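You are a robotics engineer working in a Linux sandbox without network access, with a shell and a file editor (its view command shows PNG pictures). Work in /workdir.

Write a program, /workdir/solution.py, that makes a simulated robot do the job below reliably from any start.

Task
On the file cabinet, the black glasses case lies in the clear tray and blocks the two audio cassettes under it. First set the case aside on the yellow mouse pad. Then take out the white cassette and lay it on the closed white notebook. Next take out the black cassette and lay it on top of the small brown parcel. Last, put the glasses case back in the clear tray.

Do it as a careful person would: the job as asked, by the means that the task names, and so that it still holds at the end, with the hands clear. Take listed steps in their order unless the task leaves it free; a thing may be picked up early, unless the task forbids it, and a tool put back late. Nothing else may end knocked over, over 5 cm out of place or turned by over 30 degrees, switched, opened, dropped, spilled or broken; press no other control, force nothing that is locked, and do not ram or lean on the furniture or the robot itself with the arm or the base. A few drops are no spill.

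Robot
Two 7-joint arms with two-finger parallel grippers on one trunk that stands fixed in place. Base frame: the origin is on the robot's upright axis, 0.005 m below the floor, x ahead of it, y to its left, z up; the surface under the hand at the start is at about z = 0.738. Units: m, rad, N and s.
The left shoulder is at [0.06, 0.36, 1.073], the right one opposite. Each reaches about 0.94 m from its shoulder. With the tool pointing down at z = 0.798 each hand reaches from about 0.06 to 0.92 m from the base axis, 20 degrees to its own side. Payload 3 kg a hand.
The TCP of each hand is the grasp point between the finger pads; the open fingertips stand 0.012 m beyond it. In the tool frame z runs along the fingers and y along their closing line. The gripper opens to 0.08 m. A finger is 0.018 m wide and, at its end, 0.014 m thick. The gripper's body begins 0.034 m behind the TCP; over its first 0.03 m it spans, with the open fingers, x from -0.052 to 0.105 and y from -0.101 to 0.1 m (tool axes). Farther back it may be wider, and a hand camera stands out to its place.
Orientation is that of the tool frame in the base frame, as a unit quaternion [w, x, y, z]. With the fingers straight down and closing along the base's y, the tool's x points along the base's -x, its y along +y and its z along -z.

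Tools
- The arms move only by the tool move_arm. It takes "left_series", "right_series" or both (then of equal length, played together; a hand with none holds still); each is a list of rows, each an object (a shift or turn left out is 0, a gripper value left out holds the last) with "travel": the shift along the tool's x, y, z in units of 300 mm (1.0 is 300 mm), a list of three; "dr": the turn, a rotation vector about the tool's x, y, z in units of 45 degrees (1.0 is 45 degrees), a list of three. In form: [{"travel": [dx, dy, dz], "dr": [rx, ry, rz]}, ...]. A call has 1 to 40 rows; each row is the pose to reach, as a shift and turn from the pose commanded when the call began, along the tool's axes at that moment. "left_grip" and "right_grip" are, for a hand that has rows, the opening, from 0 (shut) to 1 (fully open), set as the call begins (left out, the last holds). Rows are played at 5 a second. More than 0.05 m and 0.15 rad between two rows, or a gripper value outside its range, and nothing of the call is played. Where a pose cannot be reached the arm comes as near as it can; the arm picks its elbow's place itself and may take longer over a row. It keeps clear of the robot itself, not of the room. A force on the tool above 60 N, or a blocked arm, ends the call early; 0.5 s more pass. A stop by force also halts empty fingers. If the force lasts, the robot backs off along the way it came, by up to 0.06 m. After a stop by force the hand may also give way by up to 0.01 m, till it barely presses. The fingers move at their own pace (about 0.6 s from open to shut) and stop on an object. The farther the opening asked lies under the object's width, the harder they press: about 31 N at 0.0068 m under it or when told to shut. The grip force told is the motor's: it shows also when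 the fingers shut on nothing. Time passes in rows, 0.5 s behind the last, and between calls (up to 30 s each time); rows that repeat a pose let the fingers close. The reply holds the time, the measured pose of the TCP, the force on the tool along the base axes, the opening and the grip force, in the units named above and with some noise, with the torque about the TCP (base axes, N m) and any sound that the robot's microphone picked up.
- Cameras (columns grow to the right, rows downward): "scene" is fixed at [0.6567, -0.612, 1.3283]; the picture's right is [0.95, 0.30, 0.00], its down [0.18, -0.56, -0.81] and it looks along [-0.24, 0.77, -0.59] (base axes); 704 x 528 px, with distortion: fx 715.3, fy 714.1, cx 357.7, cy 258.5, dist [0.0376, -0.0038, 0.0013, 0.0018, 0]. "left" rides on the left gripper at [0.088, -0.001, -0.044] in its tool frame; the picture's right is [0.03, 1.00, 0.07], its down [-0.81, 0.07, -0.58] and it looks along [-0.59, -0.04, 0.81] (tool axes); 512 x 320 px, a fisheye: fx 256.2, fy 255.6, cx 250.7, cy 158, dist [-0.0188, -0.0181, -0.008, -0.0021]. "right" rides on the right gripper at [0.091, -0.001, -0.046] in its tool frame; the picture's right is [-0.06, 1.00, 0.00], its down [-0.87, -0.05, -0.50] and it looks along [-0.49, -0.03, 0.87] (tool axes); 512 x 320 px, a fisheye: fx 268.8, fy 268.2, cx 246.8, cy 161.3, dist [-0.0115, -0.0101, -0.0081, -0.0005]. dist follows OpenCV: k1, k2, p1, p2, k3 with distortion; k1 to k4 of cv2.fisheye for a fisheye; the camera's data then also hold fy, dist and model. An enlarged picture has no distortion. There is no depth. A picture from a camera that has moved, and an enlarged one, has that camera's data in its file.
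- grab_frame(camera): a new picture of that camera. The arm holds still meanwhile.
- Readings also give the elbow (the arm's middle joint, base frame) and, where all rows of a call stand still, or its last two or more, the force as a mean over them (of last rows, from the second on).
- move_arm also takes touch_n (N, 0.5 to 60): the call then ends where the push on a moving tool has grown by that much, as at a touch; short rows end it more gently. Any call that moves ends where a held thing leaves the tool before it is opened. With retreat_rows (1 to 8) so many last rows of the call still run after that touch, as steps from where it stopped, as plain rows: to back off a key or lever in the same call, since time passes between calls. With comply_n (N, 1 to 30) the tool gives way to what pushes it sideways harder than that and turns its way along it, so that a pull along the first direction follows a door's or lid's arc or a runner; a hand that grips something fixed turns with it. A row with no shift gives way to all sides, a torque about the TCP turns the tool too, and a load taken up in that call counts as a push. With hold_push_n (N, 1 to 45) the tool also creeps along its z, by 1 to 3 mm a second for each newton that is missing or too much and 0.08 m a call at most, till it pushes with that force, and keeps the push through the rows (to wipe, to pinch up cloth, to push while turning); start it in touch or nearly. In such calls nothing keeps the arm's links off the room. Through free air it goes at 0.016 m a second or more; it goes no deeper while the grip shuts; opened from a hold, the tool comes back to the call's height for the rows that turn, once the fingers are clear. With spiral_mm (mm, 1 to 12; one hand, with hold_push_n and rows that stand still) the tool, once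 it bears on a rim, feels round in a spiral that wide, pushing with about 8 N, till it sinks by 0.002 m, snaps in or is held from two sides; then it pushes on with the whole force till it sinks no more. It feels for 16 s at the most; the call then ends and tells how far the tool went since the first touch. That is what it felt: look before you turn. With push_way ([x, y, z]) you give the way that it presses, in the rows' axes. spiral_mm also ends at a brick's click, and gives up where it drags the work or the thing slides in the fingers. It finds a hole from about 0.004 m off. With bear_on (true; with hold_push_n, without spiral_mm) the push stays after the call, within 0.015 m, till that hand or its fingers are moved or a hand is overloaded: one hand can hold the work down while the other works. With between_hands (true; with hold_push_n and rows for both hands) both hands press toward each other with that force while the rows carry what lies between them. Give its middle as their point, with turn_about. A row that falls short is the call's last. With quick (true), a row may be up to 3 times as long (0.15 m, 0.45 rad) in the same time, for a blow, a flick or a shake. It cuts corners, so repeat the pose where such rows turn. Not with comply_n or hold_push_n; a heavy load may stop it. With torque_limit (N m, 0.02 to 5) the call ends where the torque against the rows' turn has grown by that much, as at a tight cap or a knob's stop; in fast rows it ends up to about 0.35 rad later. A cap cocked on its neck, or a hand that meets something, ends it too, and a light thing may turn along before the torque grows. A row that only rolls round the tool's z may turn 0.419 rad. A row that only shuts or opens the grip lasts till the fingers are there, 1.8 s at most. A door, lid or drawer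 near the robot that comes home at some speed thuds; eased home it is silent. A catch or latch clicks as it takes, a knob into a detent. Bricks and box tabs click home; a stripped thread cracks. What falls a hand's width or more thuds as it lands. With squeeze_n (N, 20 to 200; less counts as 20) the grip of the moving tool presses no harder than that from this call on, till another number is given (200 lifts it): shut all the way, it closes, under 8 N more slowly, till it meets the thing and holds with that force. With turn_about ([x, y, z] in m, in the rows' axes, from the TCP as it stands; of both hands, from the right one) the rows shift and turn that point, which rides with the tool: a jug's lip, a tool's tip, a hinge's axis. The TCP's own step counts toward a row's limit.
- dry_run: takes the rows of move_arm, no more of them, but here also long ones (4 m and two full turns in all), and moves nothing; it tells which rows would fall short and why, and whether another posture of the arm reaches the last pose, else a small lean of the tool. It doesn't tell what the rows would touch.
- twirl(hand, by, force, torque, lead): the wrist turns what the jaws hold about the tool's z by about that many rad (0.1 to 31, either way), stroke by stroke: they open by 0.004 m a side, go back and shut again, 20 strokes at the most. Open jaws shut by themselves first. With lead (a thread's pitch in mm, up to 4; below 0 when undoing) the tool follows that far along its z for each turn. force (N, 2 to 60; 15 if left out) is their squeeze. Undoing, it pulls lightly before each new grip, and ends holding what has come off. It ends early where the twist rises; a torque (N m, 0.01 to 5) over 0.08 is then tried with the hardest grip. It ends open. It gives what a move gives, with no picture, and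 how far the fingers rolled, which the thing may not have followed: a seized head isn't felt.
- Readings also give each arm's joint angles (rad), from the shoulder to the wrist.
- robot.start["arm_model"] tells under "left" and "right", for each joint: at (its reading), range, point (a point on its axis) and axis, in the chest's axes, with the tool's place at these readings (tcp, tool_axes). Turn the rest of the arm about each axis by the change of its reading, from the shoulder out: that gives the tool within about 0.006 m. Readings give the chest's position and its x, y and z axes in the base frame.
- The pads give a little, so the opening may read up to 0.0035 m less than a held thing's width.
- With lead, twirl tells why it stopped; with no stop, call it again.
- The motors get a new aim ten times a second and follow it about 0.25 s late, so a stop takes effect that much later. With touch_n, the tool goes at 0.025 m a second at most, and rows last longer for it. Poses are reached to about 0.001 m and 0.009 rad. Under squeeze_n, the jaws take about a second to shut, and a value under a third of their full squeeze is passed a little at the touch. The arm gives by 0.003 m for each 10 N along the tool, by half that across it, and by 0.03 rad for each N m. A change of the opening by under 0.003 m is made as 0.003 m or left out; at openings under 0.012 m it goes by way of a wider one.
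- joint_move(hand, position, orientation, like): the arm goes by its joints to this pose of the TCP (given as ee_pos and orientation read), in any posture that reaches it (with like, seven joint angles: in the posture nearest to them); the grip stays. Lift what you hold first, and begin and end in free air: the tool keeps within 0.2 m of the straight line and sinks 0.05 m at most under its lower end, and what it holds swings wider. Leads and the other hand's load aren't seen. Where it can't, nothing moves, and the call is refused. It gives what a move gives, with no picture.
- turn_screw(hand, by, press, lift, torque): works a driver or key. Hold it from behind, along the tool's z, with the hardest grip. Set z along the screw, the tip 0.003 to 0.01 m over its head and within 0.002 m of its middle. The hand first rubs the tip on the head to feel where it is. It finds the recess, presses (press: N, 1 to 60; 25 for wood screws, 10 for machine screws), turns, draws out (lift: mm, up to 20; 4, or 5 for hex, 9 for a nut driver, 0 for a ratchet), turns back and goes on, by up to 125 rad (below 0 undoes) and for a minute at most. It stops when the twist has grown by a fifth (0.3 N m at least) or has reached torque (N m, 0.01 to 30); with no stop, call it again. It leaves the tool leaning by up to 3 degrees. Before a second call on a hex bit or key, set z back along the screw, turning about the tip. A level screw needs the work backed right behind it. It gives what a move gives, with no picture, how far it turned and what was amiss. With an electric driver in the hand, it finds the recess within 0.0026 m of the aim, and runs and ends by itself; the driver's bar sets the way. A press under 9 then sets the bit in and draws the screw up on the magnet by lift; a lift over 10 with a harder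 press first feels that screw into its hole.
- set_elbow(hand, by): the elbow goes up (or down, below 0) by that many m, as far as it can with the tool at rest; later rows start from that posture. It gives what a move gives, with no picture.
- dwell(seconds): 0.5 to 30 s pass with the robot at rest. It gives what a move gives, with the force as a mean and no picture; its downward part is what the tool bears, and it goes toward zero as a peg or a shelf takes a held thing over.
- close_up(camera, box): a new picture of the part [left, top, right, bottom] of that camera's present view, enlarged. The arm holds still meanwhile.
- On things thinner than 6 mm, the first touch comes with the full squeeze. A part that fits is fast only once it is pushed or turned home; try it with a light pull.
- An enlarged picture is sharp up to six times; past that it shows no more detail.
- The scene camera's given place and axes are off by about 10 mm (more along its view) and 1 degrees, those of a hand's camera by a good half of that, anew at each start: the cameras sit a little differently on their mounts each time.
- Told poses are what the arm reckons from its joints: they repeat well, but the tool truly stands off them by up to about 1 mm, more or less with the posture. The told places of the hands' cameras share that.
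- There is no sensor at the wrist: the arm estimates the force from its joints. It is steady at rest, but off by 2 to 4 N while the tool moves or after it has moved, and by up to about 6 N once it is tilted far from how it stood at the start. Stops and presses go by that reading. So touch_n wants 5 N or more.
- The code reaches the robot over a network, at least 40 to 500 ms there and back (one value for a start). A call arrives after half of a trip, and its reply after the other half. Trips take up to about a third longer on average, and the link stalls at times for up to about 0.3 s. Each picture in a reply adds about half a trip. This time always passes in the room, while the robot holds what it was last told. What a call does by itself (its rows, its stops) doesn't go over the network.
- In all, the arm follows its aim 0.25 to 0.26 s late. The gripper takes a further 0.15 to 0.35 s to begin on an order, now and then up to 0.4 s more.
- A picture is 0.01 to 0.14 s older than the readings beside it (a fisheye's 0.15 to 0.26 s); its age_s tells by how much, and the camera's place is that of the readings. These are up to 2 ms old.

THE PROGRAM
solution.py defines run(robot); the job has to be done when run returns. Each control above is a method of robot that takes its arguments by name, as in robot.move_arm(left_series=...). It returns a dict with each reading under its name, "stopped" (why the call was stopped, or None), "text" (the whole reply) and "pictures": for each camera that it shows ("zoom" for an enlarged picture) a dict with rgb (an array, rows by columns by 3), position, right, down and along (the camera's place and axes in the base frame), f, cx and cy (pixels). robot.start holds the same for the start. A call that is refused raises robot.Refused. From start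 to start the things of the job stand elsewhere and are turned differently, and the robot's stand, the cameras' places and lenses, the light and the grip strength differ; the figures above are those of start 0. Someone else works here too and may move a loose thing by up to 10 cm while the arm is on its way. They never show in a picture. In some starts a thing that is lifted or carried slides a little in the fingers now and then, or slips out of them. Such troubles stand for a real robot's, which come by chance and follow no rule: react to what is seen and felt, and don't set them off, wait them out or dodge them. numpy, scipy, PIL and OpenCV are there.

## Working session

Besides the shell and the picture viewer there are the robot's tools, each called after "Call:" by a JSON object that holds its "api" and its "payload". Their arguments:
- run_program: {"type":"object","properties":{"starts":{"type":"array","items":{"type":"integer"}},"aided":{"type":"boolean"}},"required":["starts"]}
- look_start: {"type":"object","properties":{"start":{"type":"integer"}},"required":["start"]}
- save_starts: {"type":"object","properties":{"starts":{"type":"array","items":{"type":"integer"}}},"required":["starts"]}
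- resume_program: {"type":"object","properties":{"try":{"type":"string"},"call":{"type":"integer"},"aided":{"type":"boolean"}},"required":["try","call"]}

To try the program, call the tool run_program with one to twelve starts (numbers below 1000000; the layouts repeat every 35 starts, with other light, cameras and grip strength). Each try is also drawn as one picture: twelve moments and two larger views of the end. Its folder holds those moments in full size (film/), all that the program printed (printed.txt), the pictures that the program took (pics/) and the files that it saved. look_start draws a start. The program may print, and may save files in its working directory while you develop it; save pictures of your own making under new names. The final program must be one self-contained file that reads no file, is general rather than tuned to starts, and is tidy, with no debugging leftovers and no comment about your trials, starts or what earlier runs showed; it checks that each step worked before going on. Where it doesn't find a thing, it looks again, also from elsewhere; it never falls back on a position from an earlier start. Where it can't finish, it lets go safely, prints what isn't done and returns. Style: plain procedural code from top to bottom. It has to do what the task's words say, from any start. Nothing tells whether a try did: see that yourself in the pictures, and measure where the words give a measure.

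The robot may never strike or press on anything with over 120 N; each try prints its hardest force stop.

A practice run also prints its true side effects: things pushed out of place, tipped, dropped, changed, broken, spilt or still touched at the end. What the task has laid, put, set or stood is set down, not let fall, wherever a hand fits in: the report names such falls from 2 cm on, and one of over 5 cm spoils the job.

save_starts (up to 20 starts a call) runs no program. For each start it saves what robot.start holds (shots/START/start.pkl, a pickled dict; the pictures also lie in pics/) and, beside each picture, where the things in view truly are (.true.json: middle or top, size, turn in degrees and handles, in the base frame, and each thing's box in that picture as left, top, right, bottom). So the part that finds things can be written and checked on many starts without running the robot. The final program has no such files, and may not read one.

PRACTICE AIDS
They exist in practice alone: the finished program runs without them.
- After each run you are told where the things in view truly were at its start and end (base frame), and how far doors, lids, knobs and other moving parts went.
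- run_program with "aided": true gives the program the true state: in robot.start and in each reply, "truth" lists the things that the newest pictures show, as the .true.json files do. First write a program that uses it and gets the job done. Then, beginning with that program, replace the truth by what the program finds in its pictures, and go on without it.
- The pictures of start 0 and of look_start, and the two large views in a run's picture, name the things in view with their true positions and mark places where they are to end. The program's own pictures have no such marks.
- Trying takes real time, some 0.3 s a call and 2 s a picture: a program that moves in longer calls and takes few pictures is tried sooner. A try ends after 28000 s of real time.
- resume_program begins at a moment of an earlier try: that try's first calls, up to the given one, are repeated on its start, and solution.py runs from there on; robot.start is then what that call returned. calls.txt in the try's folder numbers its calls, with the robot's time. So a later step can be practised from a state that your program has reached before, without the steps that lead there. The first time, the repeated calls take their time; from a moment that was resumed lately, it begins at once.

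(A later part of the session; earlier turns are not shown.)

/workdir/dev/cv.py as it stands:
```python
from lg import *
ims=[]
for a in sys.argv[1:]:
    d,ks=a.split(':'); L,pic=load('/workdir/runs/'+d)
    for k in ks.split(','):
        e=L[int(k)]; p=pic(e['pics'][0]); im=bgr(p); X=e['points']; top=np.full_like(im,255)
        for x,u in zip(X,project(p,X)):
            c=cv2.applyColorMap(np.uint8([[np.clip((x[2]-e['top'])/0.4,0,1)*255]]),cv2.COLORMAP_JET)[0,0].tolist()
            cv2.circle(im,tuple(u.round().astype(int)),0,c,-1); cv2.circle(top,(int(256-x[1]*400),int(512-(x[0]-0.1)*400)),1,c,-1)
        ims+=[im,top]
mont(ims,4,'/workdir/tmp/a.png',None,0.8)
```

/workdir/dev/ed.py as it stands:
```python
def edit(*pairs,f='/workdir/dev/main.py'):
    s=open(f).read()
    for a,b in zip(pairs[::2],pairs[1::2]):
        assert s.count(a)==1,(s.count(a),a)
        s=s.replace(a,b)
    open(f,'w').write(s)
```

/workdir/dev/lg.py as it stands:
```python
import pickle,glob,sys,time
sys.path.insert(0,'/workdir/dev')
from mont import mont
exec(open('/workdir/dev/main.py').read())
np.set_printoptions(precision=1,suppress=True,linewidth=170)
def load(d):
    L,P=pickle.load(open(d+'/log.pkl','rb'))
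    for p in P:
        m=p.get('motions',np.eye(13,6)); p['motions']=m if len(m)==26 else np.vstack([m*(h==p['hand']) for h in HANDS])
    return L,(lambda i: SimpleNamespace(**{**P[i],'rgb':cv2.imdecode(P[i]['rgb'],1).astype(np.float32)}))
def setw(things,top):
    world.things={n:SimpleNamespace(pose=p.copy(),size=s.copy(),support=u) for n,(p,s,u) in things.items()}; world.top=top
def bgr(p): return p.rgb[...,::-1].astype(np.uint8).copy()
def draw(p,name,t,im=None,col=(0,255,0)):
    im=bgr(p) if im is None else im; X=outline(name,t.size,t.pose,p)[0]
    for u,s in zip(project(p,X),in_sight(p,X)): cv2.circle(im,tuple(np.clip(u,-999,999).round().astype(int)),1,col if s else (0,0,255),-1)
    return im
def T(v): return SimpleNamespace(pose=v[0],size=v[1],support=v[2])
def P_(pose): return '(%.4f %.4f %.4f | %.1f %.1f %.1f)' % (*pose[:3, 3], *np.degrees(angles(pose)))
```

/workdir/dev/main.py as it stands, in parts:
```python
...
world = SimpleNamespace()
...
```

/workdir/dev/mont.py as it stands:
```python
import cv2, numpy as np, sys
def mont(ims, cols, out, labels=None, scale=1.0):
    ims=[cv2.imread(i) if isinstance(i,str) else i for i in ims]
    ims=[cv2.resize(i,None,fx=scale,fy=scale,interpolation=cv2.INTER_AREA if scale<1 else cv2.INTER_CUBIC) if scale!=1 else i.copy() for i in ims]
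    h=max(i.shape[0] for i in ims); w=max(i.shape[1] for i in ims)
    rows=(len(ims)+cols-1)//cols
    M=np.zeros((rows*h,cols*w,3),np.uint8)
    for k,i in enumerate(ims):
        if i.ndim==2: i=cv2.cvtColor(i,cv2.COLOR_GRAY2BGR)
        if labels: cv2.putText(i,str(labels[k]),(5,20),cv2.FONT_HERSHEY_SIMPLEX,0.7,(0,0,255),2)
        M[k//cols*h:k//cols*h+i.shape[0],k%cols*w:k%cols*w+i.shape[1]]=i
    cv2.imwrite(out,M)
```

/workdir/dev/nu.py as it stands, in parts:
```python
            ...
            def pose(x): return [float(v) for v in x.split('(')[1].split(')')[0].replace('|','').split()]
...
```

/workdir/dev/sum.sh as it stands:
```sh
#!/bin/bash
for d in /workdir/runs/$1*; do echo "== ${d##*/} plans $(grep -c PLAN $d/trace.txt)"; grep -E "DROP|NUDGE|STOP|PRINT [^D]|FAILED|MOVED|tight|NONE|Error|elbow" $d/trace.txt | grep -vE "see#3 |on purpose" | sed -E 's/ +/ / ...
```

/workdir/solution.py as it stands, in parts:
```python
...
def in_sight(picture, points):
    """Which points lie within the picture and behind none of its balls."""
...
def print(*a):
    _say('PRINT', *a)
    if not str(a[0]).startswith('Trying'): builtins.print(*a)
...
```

Call:
{"api": "run_program", "payload": {"starts": [181,191,156,142,175,176,179,180], "aided": true}}

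```text
start 181: the program ran to its end; ended at 492 s after 355 calls; force stops 0; side effects: none; picture: runs/044_start181/film.png
truly, at the start (base frame, m): glasses case middle [0.861, -0.055, 0.787], turned -133.0 degrees; mouse pad middle [0.524, -0.075, 0.739], turned 72.0 degrees; audio cassette middle [0.861, -0.055, 0.762], turned -133.0 degrees; notebook middle [0.661, 0.136, 0.744], turned 138.0 degrees; audio cassette middle [0.861, -0.055, 0.751], turned -133.0 degrees; small parcel middle [0.893, 0.202, 0.768], turned -143.0 degrees; clear tray middle [0.861, -0.056, 0.761], turned -43.0 degrees; junior shampoo bottle flip lid middle [0.674, -0.257, 0.938], turned to -0.0 degrees (shut 0.0, open 150.0); junior shampoo bottle middle [0.674, -0.257, 0.835], turned -18.0 degrees; writing pad middle [0.836, -0.1, 0.74], turned -43.0 degrees
truly, at the end (base frame, m): glasses case middle [0.858, -0.052, 0.765], turned -137.0 degrees; mouse pad middle [0.521, -0.074, 0.739], turned 71.0 degrees; audio cassette middle [0.658, 0.137, 0.756], turned -132.0 degrees; notebook middle [0.661, 0.136, 0.744], turned 138.0 degrees; audio cassette middle [0.892, 0.202, 0.803], turned 172.0 degrees; small parcel middle [0.893, 0.202, 0.768], turned -143.0 degrees; clear tray middle [0.854, -0.048, 0.761], turned -44.0 degrees; fabric bundle middle [0.363, 0.698, 1.161], turned -45.0 degrees; fabric bundle middle [0.362, 0.7, 1.141], turned -42.0 degrees; fabric bundle middle [0.362, 0.7, 1.121], turned -43.0 degrees; junior shampoo bottle flip lid middle [0.674, -0.257, 0.938], turned to -0.0 degrees (shut 0.0, open 150.0)
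truly, parts that move: junior shampoo bottle flip lid turns from 0 (shut) to 150 (open) degrees: -0 at the start, -0 to -0 on the way, -0 at the end
Done: the cassettes lie on the notebook and the parcel, and the glasses case is back in the tray.

start 191: the program ran to its end; ended at 507 s after 380 calls; force stops 0; side effects: none; picture: runs/044_start191/film.png
truly, at the start (base frame, m): glasses case middle [0.868, -0.103, 0.786], turned -138.0 degrees; mouse pad middle [0.57, -0.109, 0.737], turned 6.0 degrees; audio cassette middle [0.869, -0.103, 0.76], turned -138.0 degrees; notebook middle [0.707, 0.048, 0.742], turned -135.0 degrees; audio cassette middle [0.869, -0.103, 0.749], turned -138.0 degrees; small parcel middle [0.818, 0.206, 0.766], turned -17.0 degrees; clear tray middle [0.869, -0.102, 0.76], turned -48.0 degrees; supplement bottle middle [0.69, -0.308, 0.789], turned 65.0 degrees; writing pad middle [0.84, -0.146, 0.738], turned -48.0 degrees
truly, at the end (base frame, m): glasses case middle [0.873, -0.103, 0.764], turned -141.0 degrees; mouse pad middle [0.57, -0.109, 0.737], turned 6.0 degrees; audio cassette middle [0.705, 0.045, 0.753], turned 135.0 degrees; notebook middle [0.707, 0.048, 0.742], turned -135.0 degrees; audio cassette middle [0.818, 0.206, 0.801], turned 163.0 degrees; small parcel middle [0.818, 0.206, 0.766], turned -17.0 degrees; clear tray middle [0.868, -0.101, 0.76], turned -48.0 degrees; fabric bundle middle [0.424, 0.68, 1.159], turned -50.0 degrees; fabric bundle middle [0.424, 0.682, 1.139], turned -47.0 degrees; fabric bundle middle [0.424, 0.682, 1.119], turned -48.0 degrees
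Done: the cassettes lie on the notebook and the parcel, and the glasses case is back in the tray.

start 156: the program ran to its end; ended at 473 s after 320 calls; force stops 0; side effects: none; picture: runs/044_start156/film.png
truly, at the start (base frame, m): glasses case middle [0.868, -0.103, 0.786], turned -138.0 degrees; mouse pad middle [0.57, -0.109, 0.737], turned 6.0 degrees; audio cassette middle [0.869, -0.103, 0.76], turned -138.0 degrees; notebook middle [0.707, 0.048, 0.742], turned -135.0 degrees; audio cassette middle [0.869, -0.103, 0.749], turned -138.0 degrees; small parcel middle [0.818, 0.206, 0.766], turned -17.0 degrees; clear tray middle [0.869, -0.102, 0.76], turned -48.0 degrees; supplement bottle middle [0.69, -0.308, 0.789], turned 65.0 degrees
truly, at the end (base frame, m): glasses case middle [0.87, -0.103, 0.764], turned -138.0 degrees; mouse pad middle [0.57, -0.109, 0.737], turned 6.0 degrees; audio cassette middle [0.705, 0.046, 0.753], turned 135.0 degrees; notebook middle [0.706, 0.048, 0.742], turned -135.0 degrees; audio cassette middle [0.817, 0.206, 0.801], turned 163.0 degrees; small parcel middle [0.818, 0.205, 0.766], turned -17.0 degrees; clear tray middle [0.869, -0.102, 0.76], turned -48.0 degrees; fabric bundle middle [0.424, 0.68, 1.159], turned -50.0 degrees; fabric bundle middle [0.424, 0.682, 1.139], turned -47.0 degrees; fabric bundle middle [0.424, 0.682, 1.119], turned -48.0 degrees
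Done: the cassettes lie on the notebook and the parcel, and the glasses case is back in the tray.

start 142: the program ran to its end; ended at 418 s after 314 calls; force stops 0; side effects: none; picture: runs/044_start142/film.png
truly, at the start (base frame, m): glasses case middle [0.804, -0.096, 0.778], turned -137.0 degrees; mouse pad middle [0.557, -0.095, 0.732], turned -47.0 degrees; audio cassette middle [0.804, -0.096, 0.754], turned -137.0 degrees; notebook middle [0.644, 0.063, 0.736], turned -155.0 degrees; audio cassette middle [0.804, -0.096, 0.743], turned -137.0 degrees; small parcel middle [0.756, 0.176, 0.76], turned -59.0 degrees; clear tray middle [0.802, -0.098, 0.753], turned -47.0 degrees
truly, at the end (base frame, m): glasses case middle [0.804, -0.104, 0.756], turned -137.0 degrees; mouse pad middle [0.557, -0.095, 0.732], turned -47.0 degrees; audio cassette middle [0.639, 0.061, 0.748], turned -65.0 degrees; notebook middle [0.644, 0.063, 0.736], turned -155.0 degrees; audio cassette middle [0.757, 0.175, 0.796], turned -59.0 degrees; small parcel middle [0.756, 0.176, 0.76], turned -59.0 degrees; clear tray middle [0.802, -0.098, 0.753], turned -47.0 degrees; fabric bundle middle [0.404, 0.737, 1.113], turned -47.0 degrees
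Done: the cassettes lie on the notebook and the parcel, and the glasses case is back in the tray.

start 175: the program ran to its end; ended at 481 s after 291 calls; force stops 0; side effects: none; picture: runs/044_start175/film.png
truly, at the start (base frame, m): glasses case middle [0.698, -0.035, 0.787], turned -133.0 degrees; mouse pad middle [0.451, -0.049, 0.74], turned -43.0 degrees; audio cassette middle [0.698, -0.035, 0.763], turned -133.0 degrees; notebook middle [0.522, 0.121, 0.745], turned -124.0 degrees; audio cassette middle [0.698, -0.035, 0.752], turned -133.0 degrees; small parcel middle [0.638, 0.243, 0.768], turned -50.0 degrees; clear tray middle [0.698, -0.036, 0.762], turned -43.0 degrees; supplement bottle middle [0.752, 0.328, 0.791], turned -123.0 degrees; writing pad middle [0.673, -0.08, 0.74], turned -43.0 degrees; supplement bottle middle [0.86, 0.217, 0.791], turned 170.0 degrees; supplement bottle middle [0.891, 0.095, 0.791], turned 145.0 degrees
truly, at the end (base frame, m): glasses case middle [0.703, -0.041, 0.765], turned -133.0 degrees; mouse pad middle [0.451, -0.049, 0.74], turned -43.0 degrees; audio cassette middle [0.522, 0.119, 0.757], turned 146.0 degrees; notebook middle [0.522, 0.121, 0.745], turned -124.0 degrees; audio cassette middle [0.64, 0.244, 0.804], turned -141.0 degrees; small parcel middle [0.638, 0.243, 0.768], turned -50.0 degrees; clear tray middle [0.698, -0.036, 0.762], turned -43.0 degrees
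Done: the cassettes lie on the notebook and the parcel, and the glasses case is back in the tray.

start 176: the program ran to its end; ended at 381 s after 289 calls; force stops 0; side effects: none; picture: runs/044_start176/film.png
truly, at the start (base frame, m): glasses case middle [0.748, 0.109, 0.777], turned -130.0 degrees; mouse pad middle [0.502, 0.081, 0.729], turned -40.0 degrees; audio cassette middle [0.748, 0.109, 0.752], turned -130.0 degrees; notebook middle [0.549, 0.252, 0.734], turned -127.0 degrees; audio cassette middle [0.748, 0.109, 0.741], turned -130.0 degrees; small parcel middle [0.659, 0.39, 0.758], turned -25.0 degrees; clear tray middle [0.748, 0.109, 0.752], turned -40.0 degrees; conditioner bottle flip lid middle [0.849, 0.313, 0.928], turned to -0.0 degrees (shut 0.0, open 150.0); writing pad middle [0.725, 0.063, 0.73], turned -40.0 degrees; supplement bottle middle [0.768, 0.523, 0.775], turned -85.0 degrees; conditioner bottle middle [0.849, 0.313, 0.825], turned 97.0 degrees; supplement bottle middle [0.848, 0.455, 0.775], turned 53.0 degrees
truly, at the end (base frame, m): glasses case middle [0.752, 0.105, 0.755], turned -131.0 degrees; mouse pad middle [0.502, 0.081, 0.729], turned -40.0 degrees; audio cassette middle [0.547, 0.248, 0.746], turned 143.0 degrees; notebook middle [0.549, 0.252, 0.734], turned -127.0 degrees; audio cassette middle [0.658, 0.389, 0.793], turned 155.0 degrees; small parcel middle [0.659, 0.39, 0.758], turned -25.0 degrees; clear tray middle [0.748, 0.109, 0.752], turned -40.0 degrees
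truly, parts that move: conditioner bottle flip lid turns from 0 (shut) to 150 (open) degrees: -0 at the start, -0 to -0 on the way, -0 at the end
Done: the cassettes lie on the notebook and the parcel, and the glasses case is back in the tray.

start 179: the program ran to its end; ended at 468 s after 330 calls; force stops 0; side effects: none; picture: runs/044_start179/film.png
truly, at the start (base frame, m): glasses case middle [0.745, -0.167, 0.774], turned -138.0 degrees; mouse pad middle [0.498, -0.16, 0.725], turned -48.0 degrees; audio cassette middle [0.745, -0.167, 0.748], turned -138.0 degrees; notebook middle [0.572, -0.005, 0.729], turned -150.0 degrees; audio cassette middle [0.745, -0.167, 0.737], turned -138.0 degrees; small parcel middle [0.7, 0.118, 0.753], turned -59.0 degrees; clear tray middle [0.746, -0.167, 0.748], turned -48.0 degrees; writing pad middle [0.717, -0.21, 0.725], turned -48.0 degrees
truly, at the end (base frame, m): glasses case middle [0.75, -0.172, 0.752], turned -139.0 degrees; mouse pad middle [0.498, -0.16, 0.725], turned -48.0 degrees; audio cassette middle [0.568, -0.006, 0.741], turned -61.0 degrees; notebook middle [0.572, -0.005, 0.729], turned -150.0 degrees; audio cassette middle [0.699, 0.118, 0.789], turned -149.0 degrees; small parcel middle [0.7, 0.118, 0.753], turned -59.0 degrees; clear tray middle [0.747, -0.166, 0.748], turned -48.0 degrees; fabric bundle middle [0.37, 0.675, 1.146], turned -50.0 degrees; fabric bundle middle [0.369, 0.677, 1.126], turned -47.0 degrees; fabric bundle middle [0.369, 0.676, 1.106], turned -49.0 degrees
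Done: the cassettes lie on the notebook and the parcel, and the glasses case is back in the tray.

start 180: the program ran to its end; ended at 435 s after 317 calls; force stops 0; side effects: none; picture: runs/044_start180/film.png
truly, at the start (base frame, m): glasses case middle [0.676, -0.169, 0.79], turned 176.0 degrees; mouse pad middle [0.422, 0.114, 0.743], turned 48.0 degrees; audio cassette middle [0.676, -0.169, 0.765], turned 176.0 degrees; notebook middle [0.679, 0.058, 0.748], turned -177.0 degrees; audio cassette middle [0.676, -0.169, 0.754], turned 176.0 degrees; small parcel middle [0.867, -0.009, 0.771], turned -71.0 degrees; clear tray middle [0.674, -0.169, 0.764], turned -94.0 degrees; writing pad middle [0.625, -0.178, 0.743], turned -94.0 degrees; junior shampoo bottle flip lid middle [0.89, -0.206, 0.941], turned to -0.0 degrees (shut 0.0, open 150.0); junior shampoo bottle middle [0.89, -0.206, 0.838], turned 137.0 degrees
truly, at the end (base frame, m): glasses case middle [0.675, -0.177, 0.768], turned 175.0 degrees; mouse pad middle [0.422, 0.114, 0.743], turned 48.0 degrees; audio cassette middle [0.676, 0.059, 0.76], turned -87.0 degrees; notebook middle [0.679, 0.058, 0.748], turned -177.0 degrees; audio cassette middle [0.869, -0.009, 0.807], turned -161.0 degrees; small parcel middle [0.867, -0.009, 0.771], turned -71.0 degrees; clear tray middle [0.674, -0.169, 0.764], turned -94.0 degrees
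truly, parts that move: junior shampoo bottle flip lid turns from 0 (shut) to 150 (open) degrees: -0 at the start, -0 to -0 on the way, -0 at the end
Done: the cassettes lie on the notebook and the parcel, and the glasses case is back in the tray.
```

```bash
cd /workdir/dev; ./sum.sh 044 12; grep -h calib ../runs/044*/trace.txt | cut -c1-140; grep -E "PLAN|aim|feel|grip|loose" ../runs/044_start181/trace.txt | cut -c1-150
```

```text
== 044_start142 plans 5
 57.8 elbow [-0.276, 0.091, 0.51] None
 283.9 see#43 white FAILED (0.6396 0.0613 0.7490 | -65.3 -0.5 -0.2) ERR [ 1 -1 1] yaw -0 tilt 0
 283.9 STOP call 207  5 (right hand): the held thing left the tool; the comma []
 289.4  black cassette again:  5 (right hand): the held thing left the tool; the commanded pose is now the measured one
 293.7 see#44 black 0.98 (0.6420 0.0580 0.7599 | -64.2 -0.3 0.2) MOVED 0.105 ERR [0 0 1] yaw -0 tilt 0
== 044_start156 plans 5
 71.7 tight -0.021
 77.0 tight -0.031
 316.2 see#43 white FAILED (0.7051 0.0463 0.7513 | 135.3 -0.3 -0.1) ERR [ 0 0 -2] yaw 0 tilt 0
 335.1 tight 0.008
== 044_start175 plans 4
== 044_start176 plans 4
== 044_start179 plans 6
 298.9 STOP call 206  6 (right hand): the held thing left the tool; the comma []
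 300.8  black cassette again:  6 (right hand): the held thing left the tool; the commanded pose is now the measured one
 306.9 see#43 black 0.99 (0.7413 -0.1469 0.7365 | -139.4 -0.4 -0.5) MOVED 0.060 ERR [ 1 -1 -1] yaw -0 tilt 0
 312.6 PLAN#48 NONE black call 221
 334.4 NUDGE drawn (0.0099 0.0168 -0.0104 | 179.3 -0.4 -0.5)
 334.4 see#49 black 0.99 (0.7541 -0.1615 0.7364 | -139.2 -0.3 -0.4) MOVED 0.019 ERR [ 0 0 -1] yaw -0 tilt 0
== 044_start180 plans 5
== 044_start181 plans 6
 408.8  glasses case again: the tray is out of reach with this grip
== 044_start191 plans 7
 216.1 STOP call 157  4 (right hand): the held thing left the tool; the comma []
 218.1  white cassette again:  4 (right hand): the held thing left the tool; the commanded pose is now the measured one
 223.7 see#30 white 0.99 (0.8629 -0.1071 0.7593 | -137.7 -0.5 -0.3) MOVED 0.052 ERR [-1 -1 -1] yaw 0 tilt 0
 251.7 STOP call 183  5 (right hand): the held thing left the tool; the comma []
 253.6  white cassette again:  5 (right hand): the held thing left the tool; the commanded pose is now the measured one
 259.4 see#37 white 0.99 (0.8617 -0.1111 0.7596 | -138.1 -0.5 -0.3) MOVED 0.057 ERR [ 0 -1 0] yaw -0 tilt 0
 360.9 see#57 white FAILED (0.7049 0.0448 0.7522 | 135.2 -0.3 -0.4) ERR [ 0 0 -1] yaw 0 tilt 0
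  93.4 calib 16 0.990 [ 4  4  4 -2 -1 -9 -1 -7  0 -4  0  2  1  1] ERR [-1  0  0] yaw -0 tilt 0
 101.3 calib 15 0.983 [ -1   3  -8 -11 -10   0   1  -2   6   6   5   2  -1  -1] ERR [ 0  1 -1] yaw 0 tilt 0
 117.9 calib 16 0.992 [ 5  5 -2 -1 -5  2  0 -2 -1  1 -2  0 -4  1] ERR [0 0 0] yaw -0 tilt 0
  98.5 calib 16 0.988 [  0   3  10  -5  -2  10   0  -1   1  -4  -1 -12   3  -1] ERR [-1 -1  0] yaw -0 tilt 0
 102.2 calib 15 0.991 [-4  1 15  9  5 -2  1  2 -4  6  2 11  8 -1] ERR [0 0 0] yaw -0 tilt 0
  97.6 calib 16 0.992 [  3   0 -19  -8  -1   4   1   1  -2  -5   8  -6   5  -1] ERR [ 0 -1 -1] yaw -0 tilt 0
  96.9 calib 16 0.994 [  4   5  -1   1   0   0   0   1   5  -7 -10   6   5   0] ERR [0 0 0] yaw -0 tilt 0
  93.6 calib 15 0.986 [ 1  0 -1  0  3 -3 -1 -1  5  0 -4  3  1  1] ERR [0 1 0] yaw 0 tilt 0
 122.0 PLAN#15 case pad right call 88 (0.0300 -0.0050 -0.0000 | -178.3 -11.3 -8.8) cost 0.36 0.06 room 0.020 0.041 finger 0.0083 0.1s
 144.1   feel [ 0.1 -0.   0.2] 
 146.4   feel [ 0.1  0.  -0.3] 
 148.2   grip 0.0589 of 0.0600 force 40.6 call 97
 154.2   aim#18 0.66 (-0.0024 -0.0005 -0.0009 | 0.1 1.3 -0.8) w 0.0589 ERR [-2  2 -1] yaw 5 tilt 8
 161.3   feel [-0.1  0.3 11.3]  the force on th
 164.2   feel [ 0.1 -0.1  7.3]  the force on th
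 167.9   loose 3 0.90 0.0009
 197.0 PLAN#28 white notebook right call 144 (0.0200 -0.0000 0.0110 | 180.0 -17.2 0.0) cost 1.90 0.00 room 0.002 0.026 finger 0.0072 0.1s
 217.6   feel [-0.5  0.1  0.5] 
 220.0   feel [0.2 0.1 0.3] 
 222.0   grip 0.0631 of 0.0640 force 41.0 call 153
 226.9   aim#31 0.96 (0.0009 -0.0001 -0.0020 | -0.3 -5.7 -0.3) w 0.0631 ERR [-1  0 -1] yaw 0 tilt 6
 234.1   feel [ 0.2  0.3 12.3]  the force on th
 265.1 PLAN#41 black white right call 194 (0.0400 -0.0000 0.0107 | 180.0 -11.5 0.0) cost 1.31 0.00 room 0.005 0.029 finger 0.0024 0.1s
 287.6   feel [0.3 0.  0.2] 
 289.7   feel [-0.   0.1  0.6] 
 291.7   grip 0.0631 of 0.0640 force 41.1 call 203
 296.5   aim#44 0.99 (0.0009 0.0000 -0.0021 | -0.0 -3.2 -0.2) w 0.0631 ERR [0 0 0] yaw 0 tilt 4
 303.6   feel [ 0.5  0.1 12. ]  the force on th
 314.1 PLAN#50 black parcel left call 225 (0.0100 -0.0000 0.0110 | 180.0 -17.2 0.0) cost 0.16 0.33 room 0.041 0.042 finger 0.0050 0.5s
 332.1   feel [0.1 0.2 0.5] 
 334.2   feel [0.1 0.2 0.1] 
 336.2   grip 0.0631 of 0.0640 force 40.9 call 235
 341.9   aim#53 0.98 (0.0008 -0.0001 0.0006 | -0.0 -0.1 0.0) w 0.0631 ERR [0 0 0] yaw 0 tilt 0
 349.2   feel [-0.   0.  12.4]  the force on th
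 383.3 PLAN#63 case tray right call 279 (0.0200 -0.0050 0.0020 | 180.0 -11.5 0.0) cost 0.05 1.95 room 0.047 0.007 finger 0.0052 0.3s
 403.7   feel [ 0.4 -0.3 -0.7] 
 406.4   feel [0.3 0.5 0.1] 
 408.8   grip 0.0669 of 0.0593 force 38.9 call 288
 408.8 PRINT Trying the glasses case again: the tray is out of reach with this grip
 419.2   feel [-0.2 -0.1 25.4]  the force on th
 421.8   loose 3 0.92 -0.0002
 431.8 PLAN#70 case tray right call 310 (0.0400 -0.0050 0.0020 | 180.0 -11.5 0.0) cost 0.05 1.38 room 0.046 0.004 finger 0.0052 0.3s
 448.1   feel [-0.1  0.3 -0.4] 
 450.5   feel [0.3 0.2 1. ] 
 452.5   grip 0.0566 of 0.0595 force 40.8 call 319
 459.0   aim#73 0.89 (-0.0016 -0.0043 -0.0015 | -0.0 -0.0 1.2) w 0.0566 ERR [ 0 -1 -1] yaw 3 tilt 8
 469.0   feel [ 0.1 -0.1 11.3]  the force on th
 472.1   feel [-0.1  0.7  4.6] 
 476.9   loose 3 0.86 0.0001
```

```bash
cd /workdir/dev; python3 cv.py 044_start156:0,1,8,9
```

```text
(no output)
```

View /workdir/tmp/a.png

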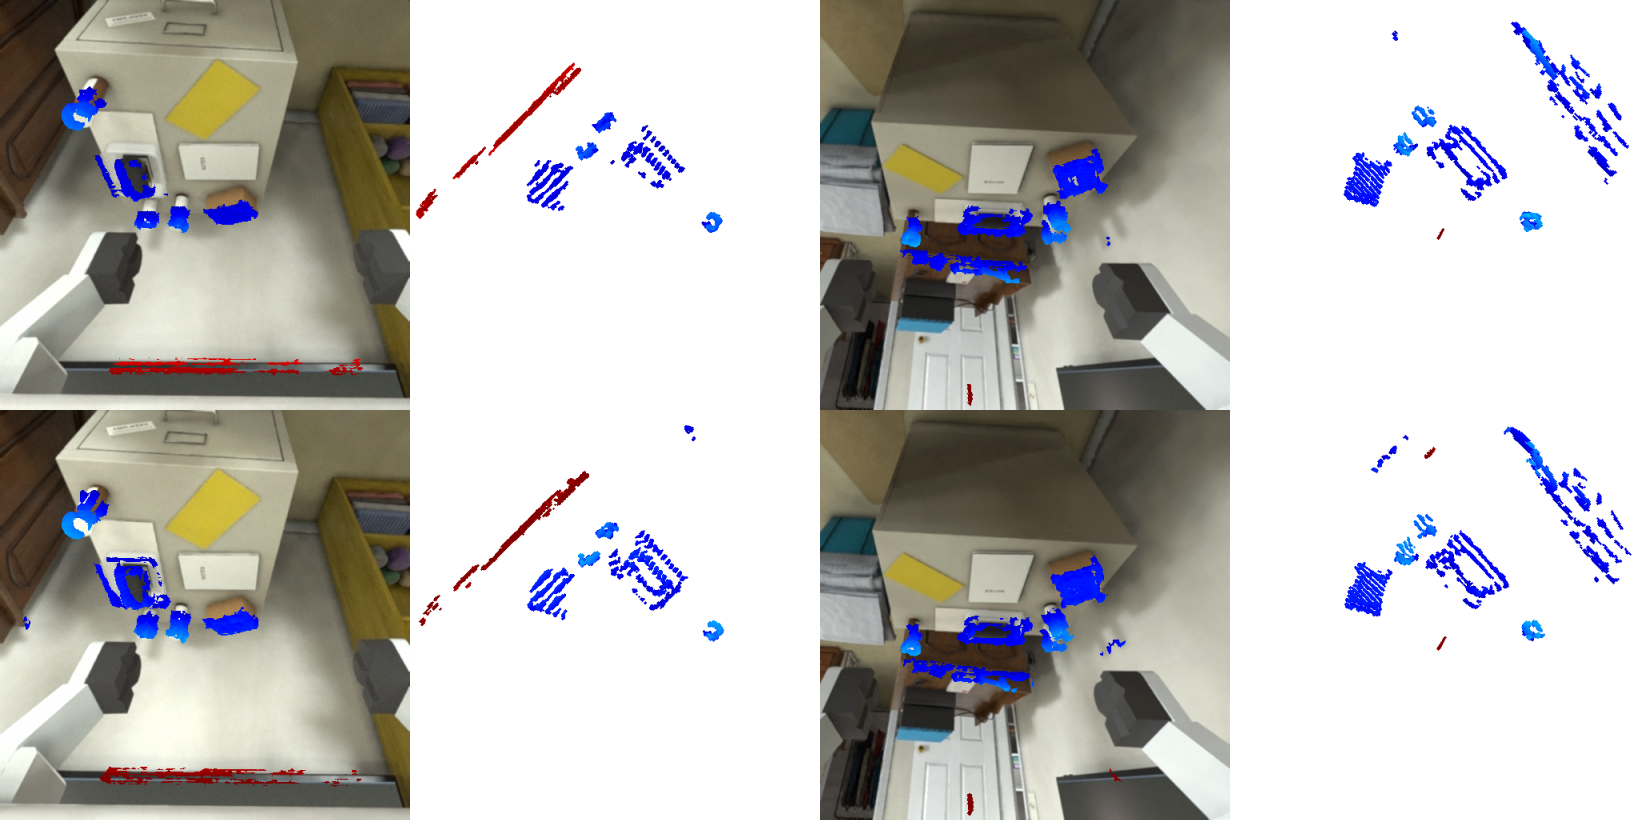

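```bash
cd /workdir/dev; cat > g2.py <<'E'
from lg import *
ds=[d for d in sorted(sum((glob.glob('/workdir/runs/'+a) for a in sys.argv[1:]),[])) if '\nRESUME' not in open(d+'/solution.py').read()]
for d in ds:
    L,pic=load(d); s=''; R=[]
    for k,e in enumerate(L):
        if e['kind']!='survey': continue
        X=e['points']; P=[pic(i) for i in e['pics']]; g=(X[:,2]>e['top']+0.3)&(np.linalg.norm(X[:,:2]-[0.55,0],axis=1)<0.4)
        n=np.sum([in_sight(p,X) for p in P],0); real=(X[:,2]<e['top']+0.3)&(X[:,2]>e['top']+0.12)&(np.linalg.norm(X[:,:2]-[0.68,0],axis=1)<0.4)
        R.append(np.bincount(n[real],minlength=5))
        if g.any(): s+=' #%d %s d%.2f h%.2f'%(k,np.bincount(n[g],minlength=5),np.linalg.norm(X[g]-P[0].pose[:3,3],axis=1).mean(),X[g,2].mean()-e['top'])
    print(d[-7:],np.sum(R,0),s[:150])
E
python3 g2.py '044*' '034_start11[67]' 042_start156
```

```text
tart116 [0 0 0 0 0]  #8 [ 0  0  0  0 59] d0.55 h0.47
tart117 [0 0 0 0 0]  #9 [ 0  0 61  0  0] d0.76 h0.49
tart156 [ 0  0  0  0 25]  #1 [  0   0   0 101 189] d0.55 h0.47 #8 [ 0  0  0 17  0] d0.62 h0.46 #9 [  0   0  43 170 257] d0.55 h0.47 #36 [  0   0   1 213 231] d0.54 h0.47 #51 [
tart142 [   0    0    0 8328 3992] 
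tart156 [ 0  0  0  0 39]  #1 [ 0  0  0 63 68] d0.54 h0.47 #9 [  0   0   0  71 100] d0.53 h0.47 #35 [ 0  0  0 66 99] d0.54 h0.47 #58 [ 0  0  0 49 46] d0.54 h0.47
tart175 [0 0 0 0 4] 
tart176 [    0     0     0     0 12071] 
tart179 [0 0 0 0 4] 
tart180 [    0     0     0  1180 12933] 
tart181 [   0    0    0    2 9279] 
tart191 [0 0 0 0 2] 
```

```bash
cd /workdir/dev; cat > g3.py <<'E'
from lg import *
ds=[d for d in sorted(sum((glob.glob('/workdir/runs/'+a) for a in sys.argv[1:]),[])) if '\nRESUME' not in open(d+'/solution.py').read()]
s=''
for d in ds:
    L=pickle.load(open(d+'/log.pkl','rb'))[0]; r=np.concatenate([np.linalg.norm(e['points'][e['points'][:,2]>e['top']+0.33,:2],axis=1) for e in L if e['kind']=='survey']+[[9]])
    s+='%d:%.2f/%.2f '%(int(d.split('start')[1])%35,r.min(),np.percentile(r,20))
print(s)
E
python3 g3.py '044*' '032*' '033*' '034*' '039*'
```

```text
3:0.90/0.91 4:0.88/0.90 9:0.96/0.99 10:0.96/1.02 11:0.90/0.97 12:0.92/0.97 13:0.95/0.98 14:0.94/0.98 3:0.89/0.96 7:0.89/0.94 8:0.93/0.97 15:0.89/0.93 16:0.92/0.96 17:0.97/1.08 18:0.91/0.98 19:0.91/0.99 1:1.03/1.09 4:0.87/0.91 9:0.90/0.94 10:0.94/0.98 11:0.57/0.94 12:0.81/0.98 13:0.93/0.98 14:0.93/1.00 0:0.90/0.95 2:0.96/1.02 3:0.89/0.94 6:0.92/0.97 7:0.89/0.94 8:0.92/0.97 15:0.89/0.94 16:0.92/0.98 2:0.96/1.01 16:0.63/0.98 0:0.88/0.92 1:0.99/1.08 4:0.87/0.91 5:1.00/1.03 6:0.92/0.97 16:0.93/0.98 
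```

```bash
cd /workdir/dev; python3 - <<'E'
from ed import edit
edit('''    points = points[in_sight(main, points)]
''','''    overhead = (points[:, 2] > world.top + 0.35) & (np.linalg.norm(points[:, :2], axis=1) < 0.82)  # the arms' own room
    points = points[in_sight(main, points) & ~overhead]
''')
E
awk 'length>120' main.py; grep -h -E "aim#|grip 0" ../runs/044*/trace.txt | grep -A1 -E "of 0.0(5|6[0-3])" | grep -v "^--" | cut -c8-130 | paste - - | sed -E 's/ +/ /g; s/call [0-9]+//'
```

```text
 grip 0.0632 of 0.0563 force 47.0 	 aim#18 0.77 (-0.0030 -0.0004 -0.0039 | -0.0 -1.2 0.5) w 0.0632 ERR [-1 0 -1] yaw -0 tilt 6
 grip 0.0636 of 0.0567 force 46.7 	 aim#65 0.75 (-0.0001 0.0005 -0.0052 | -0.0 1.2 -1.4) w 0.0632 ERR [-1 1 -1] yaw -1 tilt 7
 grip 0.0683 of 0.0625 force 26.9 	 aim#18 0.92 (-0.0019 0.0000 -0.0011 | -0.0 0.3 0.3) w 0.0683 ERR [-1 0 -2] yaw -0 tilt 9
 grip 0.0683 of 0.0619 force 26.2 	 aim#67 0.86 (0.0003 0.0009 -0.0015 | 0.0 -0.0 1.0) w 0.0683 ERR [-1 0 -2] yaw -1 tilt 10
 grip 0.0660 of 0.0594 force 49.9 	 aim#18 0.73 (0.0002 -0.0013 -0.0012 | 0.1 0.1 2.1) w 0.0660 ERR [ 0 -1 -1] yaw -0 tilt 7
 grip 0.0658 of 0.0587 force 51.9 	 aim#57 0.84 (0.0004 -0.0012 -0.0013 | 0.0 0.8 1.8) w 0.0658 ERR [0 0 0] yaw -0 tilt 9
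 grip 0.0694 of 0.0607 force 26.2 	 aim#18 0.75 (0.0004 -0.0006 -0.0007 | 0.1 -0.5 1.7) w 0.0694 ERR [ 1 0 -1] yaw 0 tilt 6
 grip 0.0688 of 0.0600 force 24.7 	 aim#57 0.89 (-0.0004 0.0001 -0.0015 | 0.2 0.3 3.2) w 0.0688 ERR [ 0 -1 -1] yaw 0 tilt 9
 grip 0.0709 of 0.0620 force 32.7 	 aim#18 0.80 (0.0086 0.0016 0.0029 | -0.0 6.5 3.6) w 0.0709 ERR [-1 2 6] yaw -1 tilt 7
 grip 0.0709 of 0.0619 force 32.6 	 aim#70 0.84 (-0.0002 0.0007 -0.0015 | -0.0 -0.4 -0.0) w 0.0709 ERR [ 0 0 -1] yaw 1 tilt 9
 grip 0.0666 of 0.0585 force 52.3 	 aim#18 0.85 (-0.0006 -0.0009 -0.0023 | 0.0 0.0 -0.4) w 0.0666 ERR [ 0 0 -2] yaw -0 tilt 9
 grip 0.0666 of 0.0583 force 53.0 	 aim#66 0.83 (0.0000 -0.0001 -0.0014 | 0.0 0.5 -0.4) w 0.0666 ERR [ 0 -1 -1] yaw 0 tilt 7
 grip 0.0589 of 0.0600 force 40.6 	 aim#18 0.66 (-0.0024 -0.0005 -0.0009 | 0.1 1.3 -0.8) w 0.0589 ERR [-2 2 -1] yaw 5 tilt 8
 grip 0.0669 of 0.0593 force 38.9 	 grip 0.0566 of 0.0595 force 40.8 call 319
 aim#73 0.89 (-0.0016 -0.0043 -0.0015 | -0.0 -0.0 1.2) w 0.0566 ERR [ 0 -1 -1] yaw 3 tilt 8	 grip 0.0680 of 0.0623 force 64.1 
 aim#18 0.70 (-0.0031 -0.0045 -0.0014 | -0.1 0.2 2.0) w 0.0601 ERR [ 0 -3 -1] yaw 4 tilt 7	 grip 0.0682 of 0.0618 force 64.1 
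 aim#81 0.75 (-0.0007 -0.0029 -0.0016 | -0.0 -0.3 1.3) w 0.0601 ERR [ 1 -1 -1] yaw 4 tilt 8	
```

```bash
cd /workdir/dev; cat main.py wrap.py > ../solution.py
```

```text
(no output)
```

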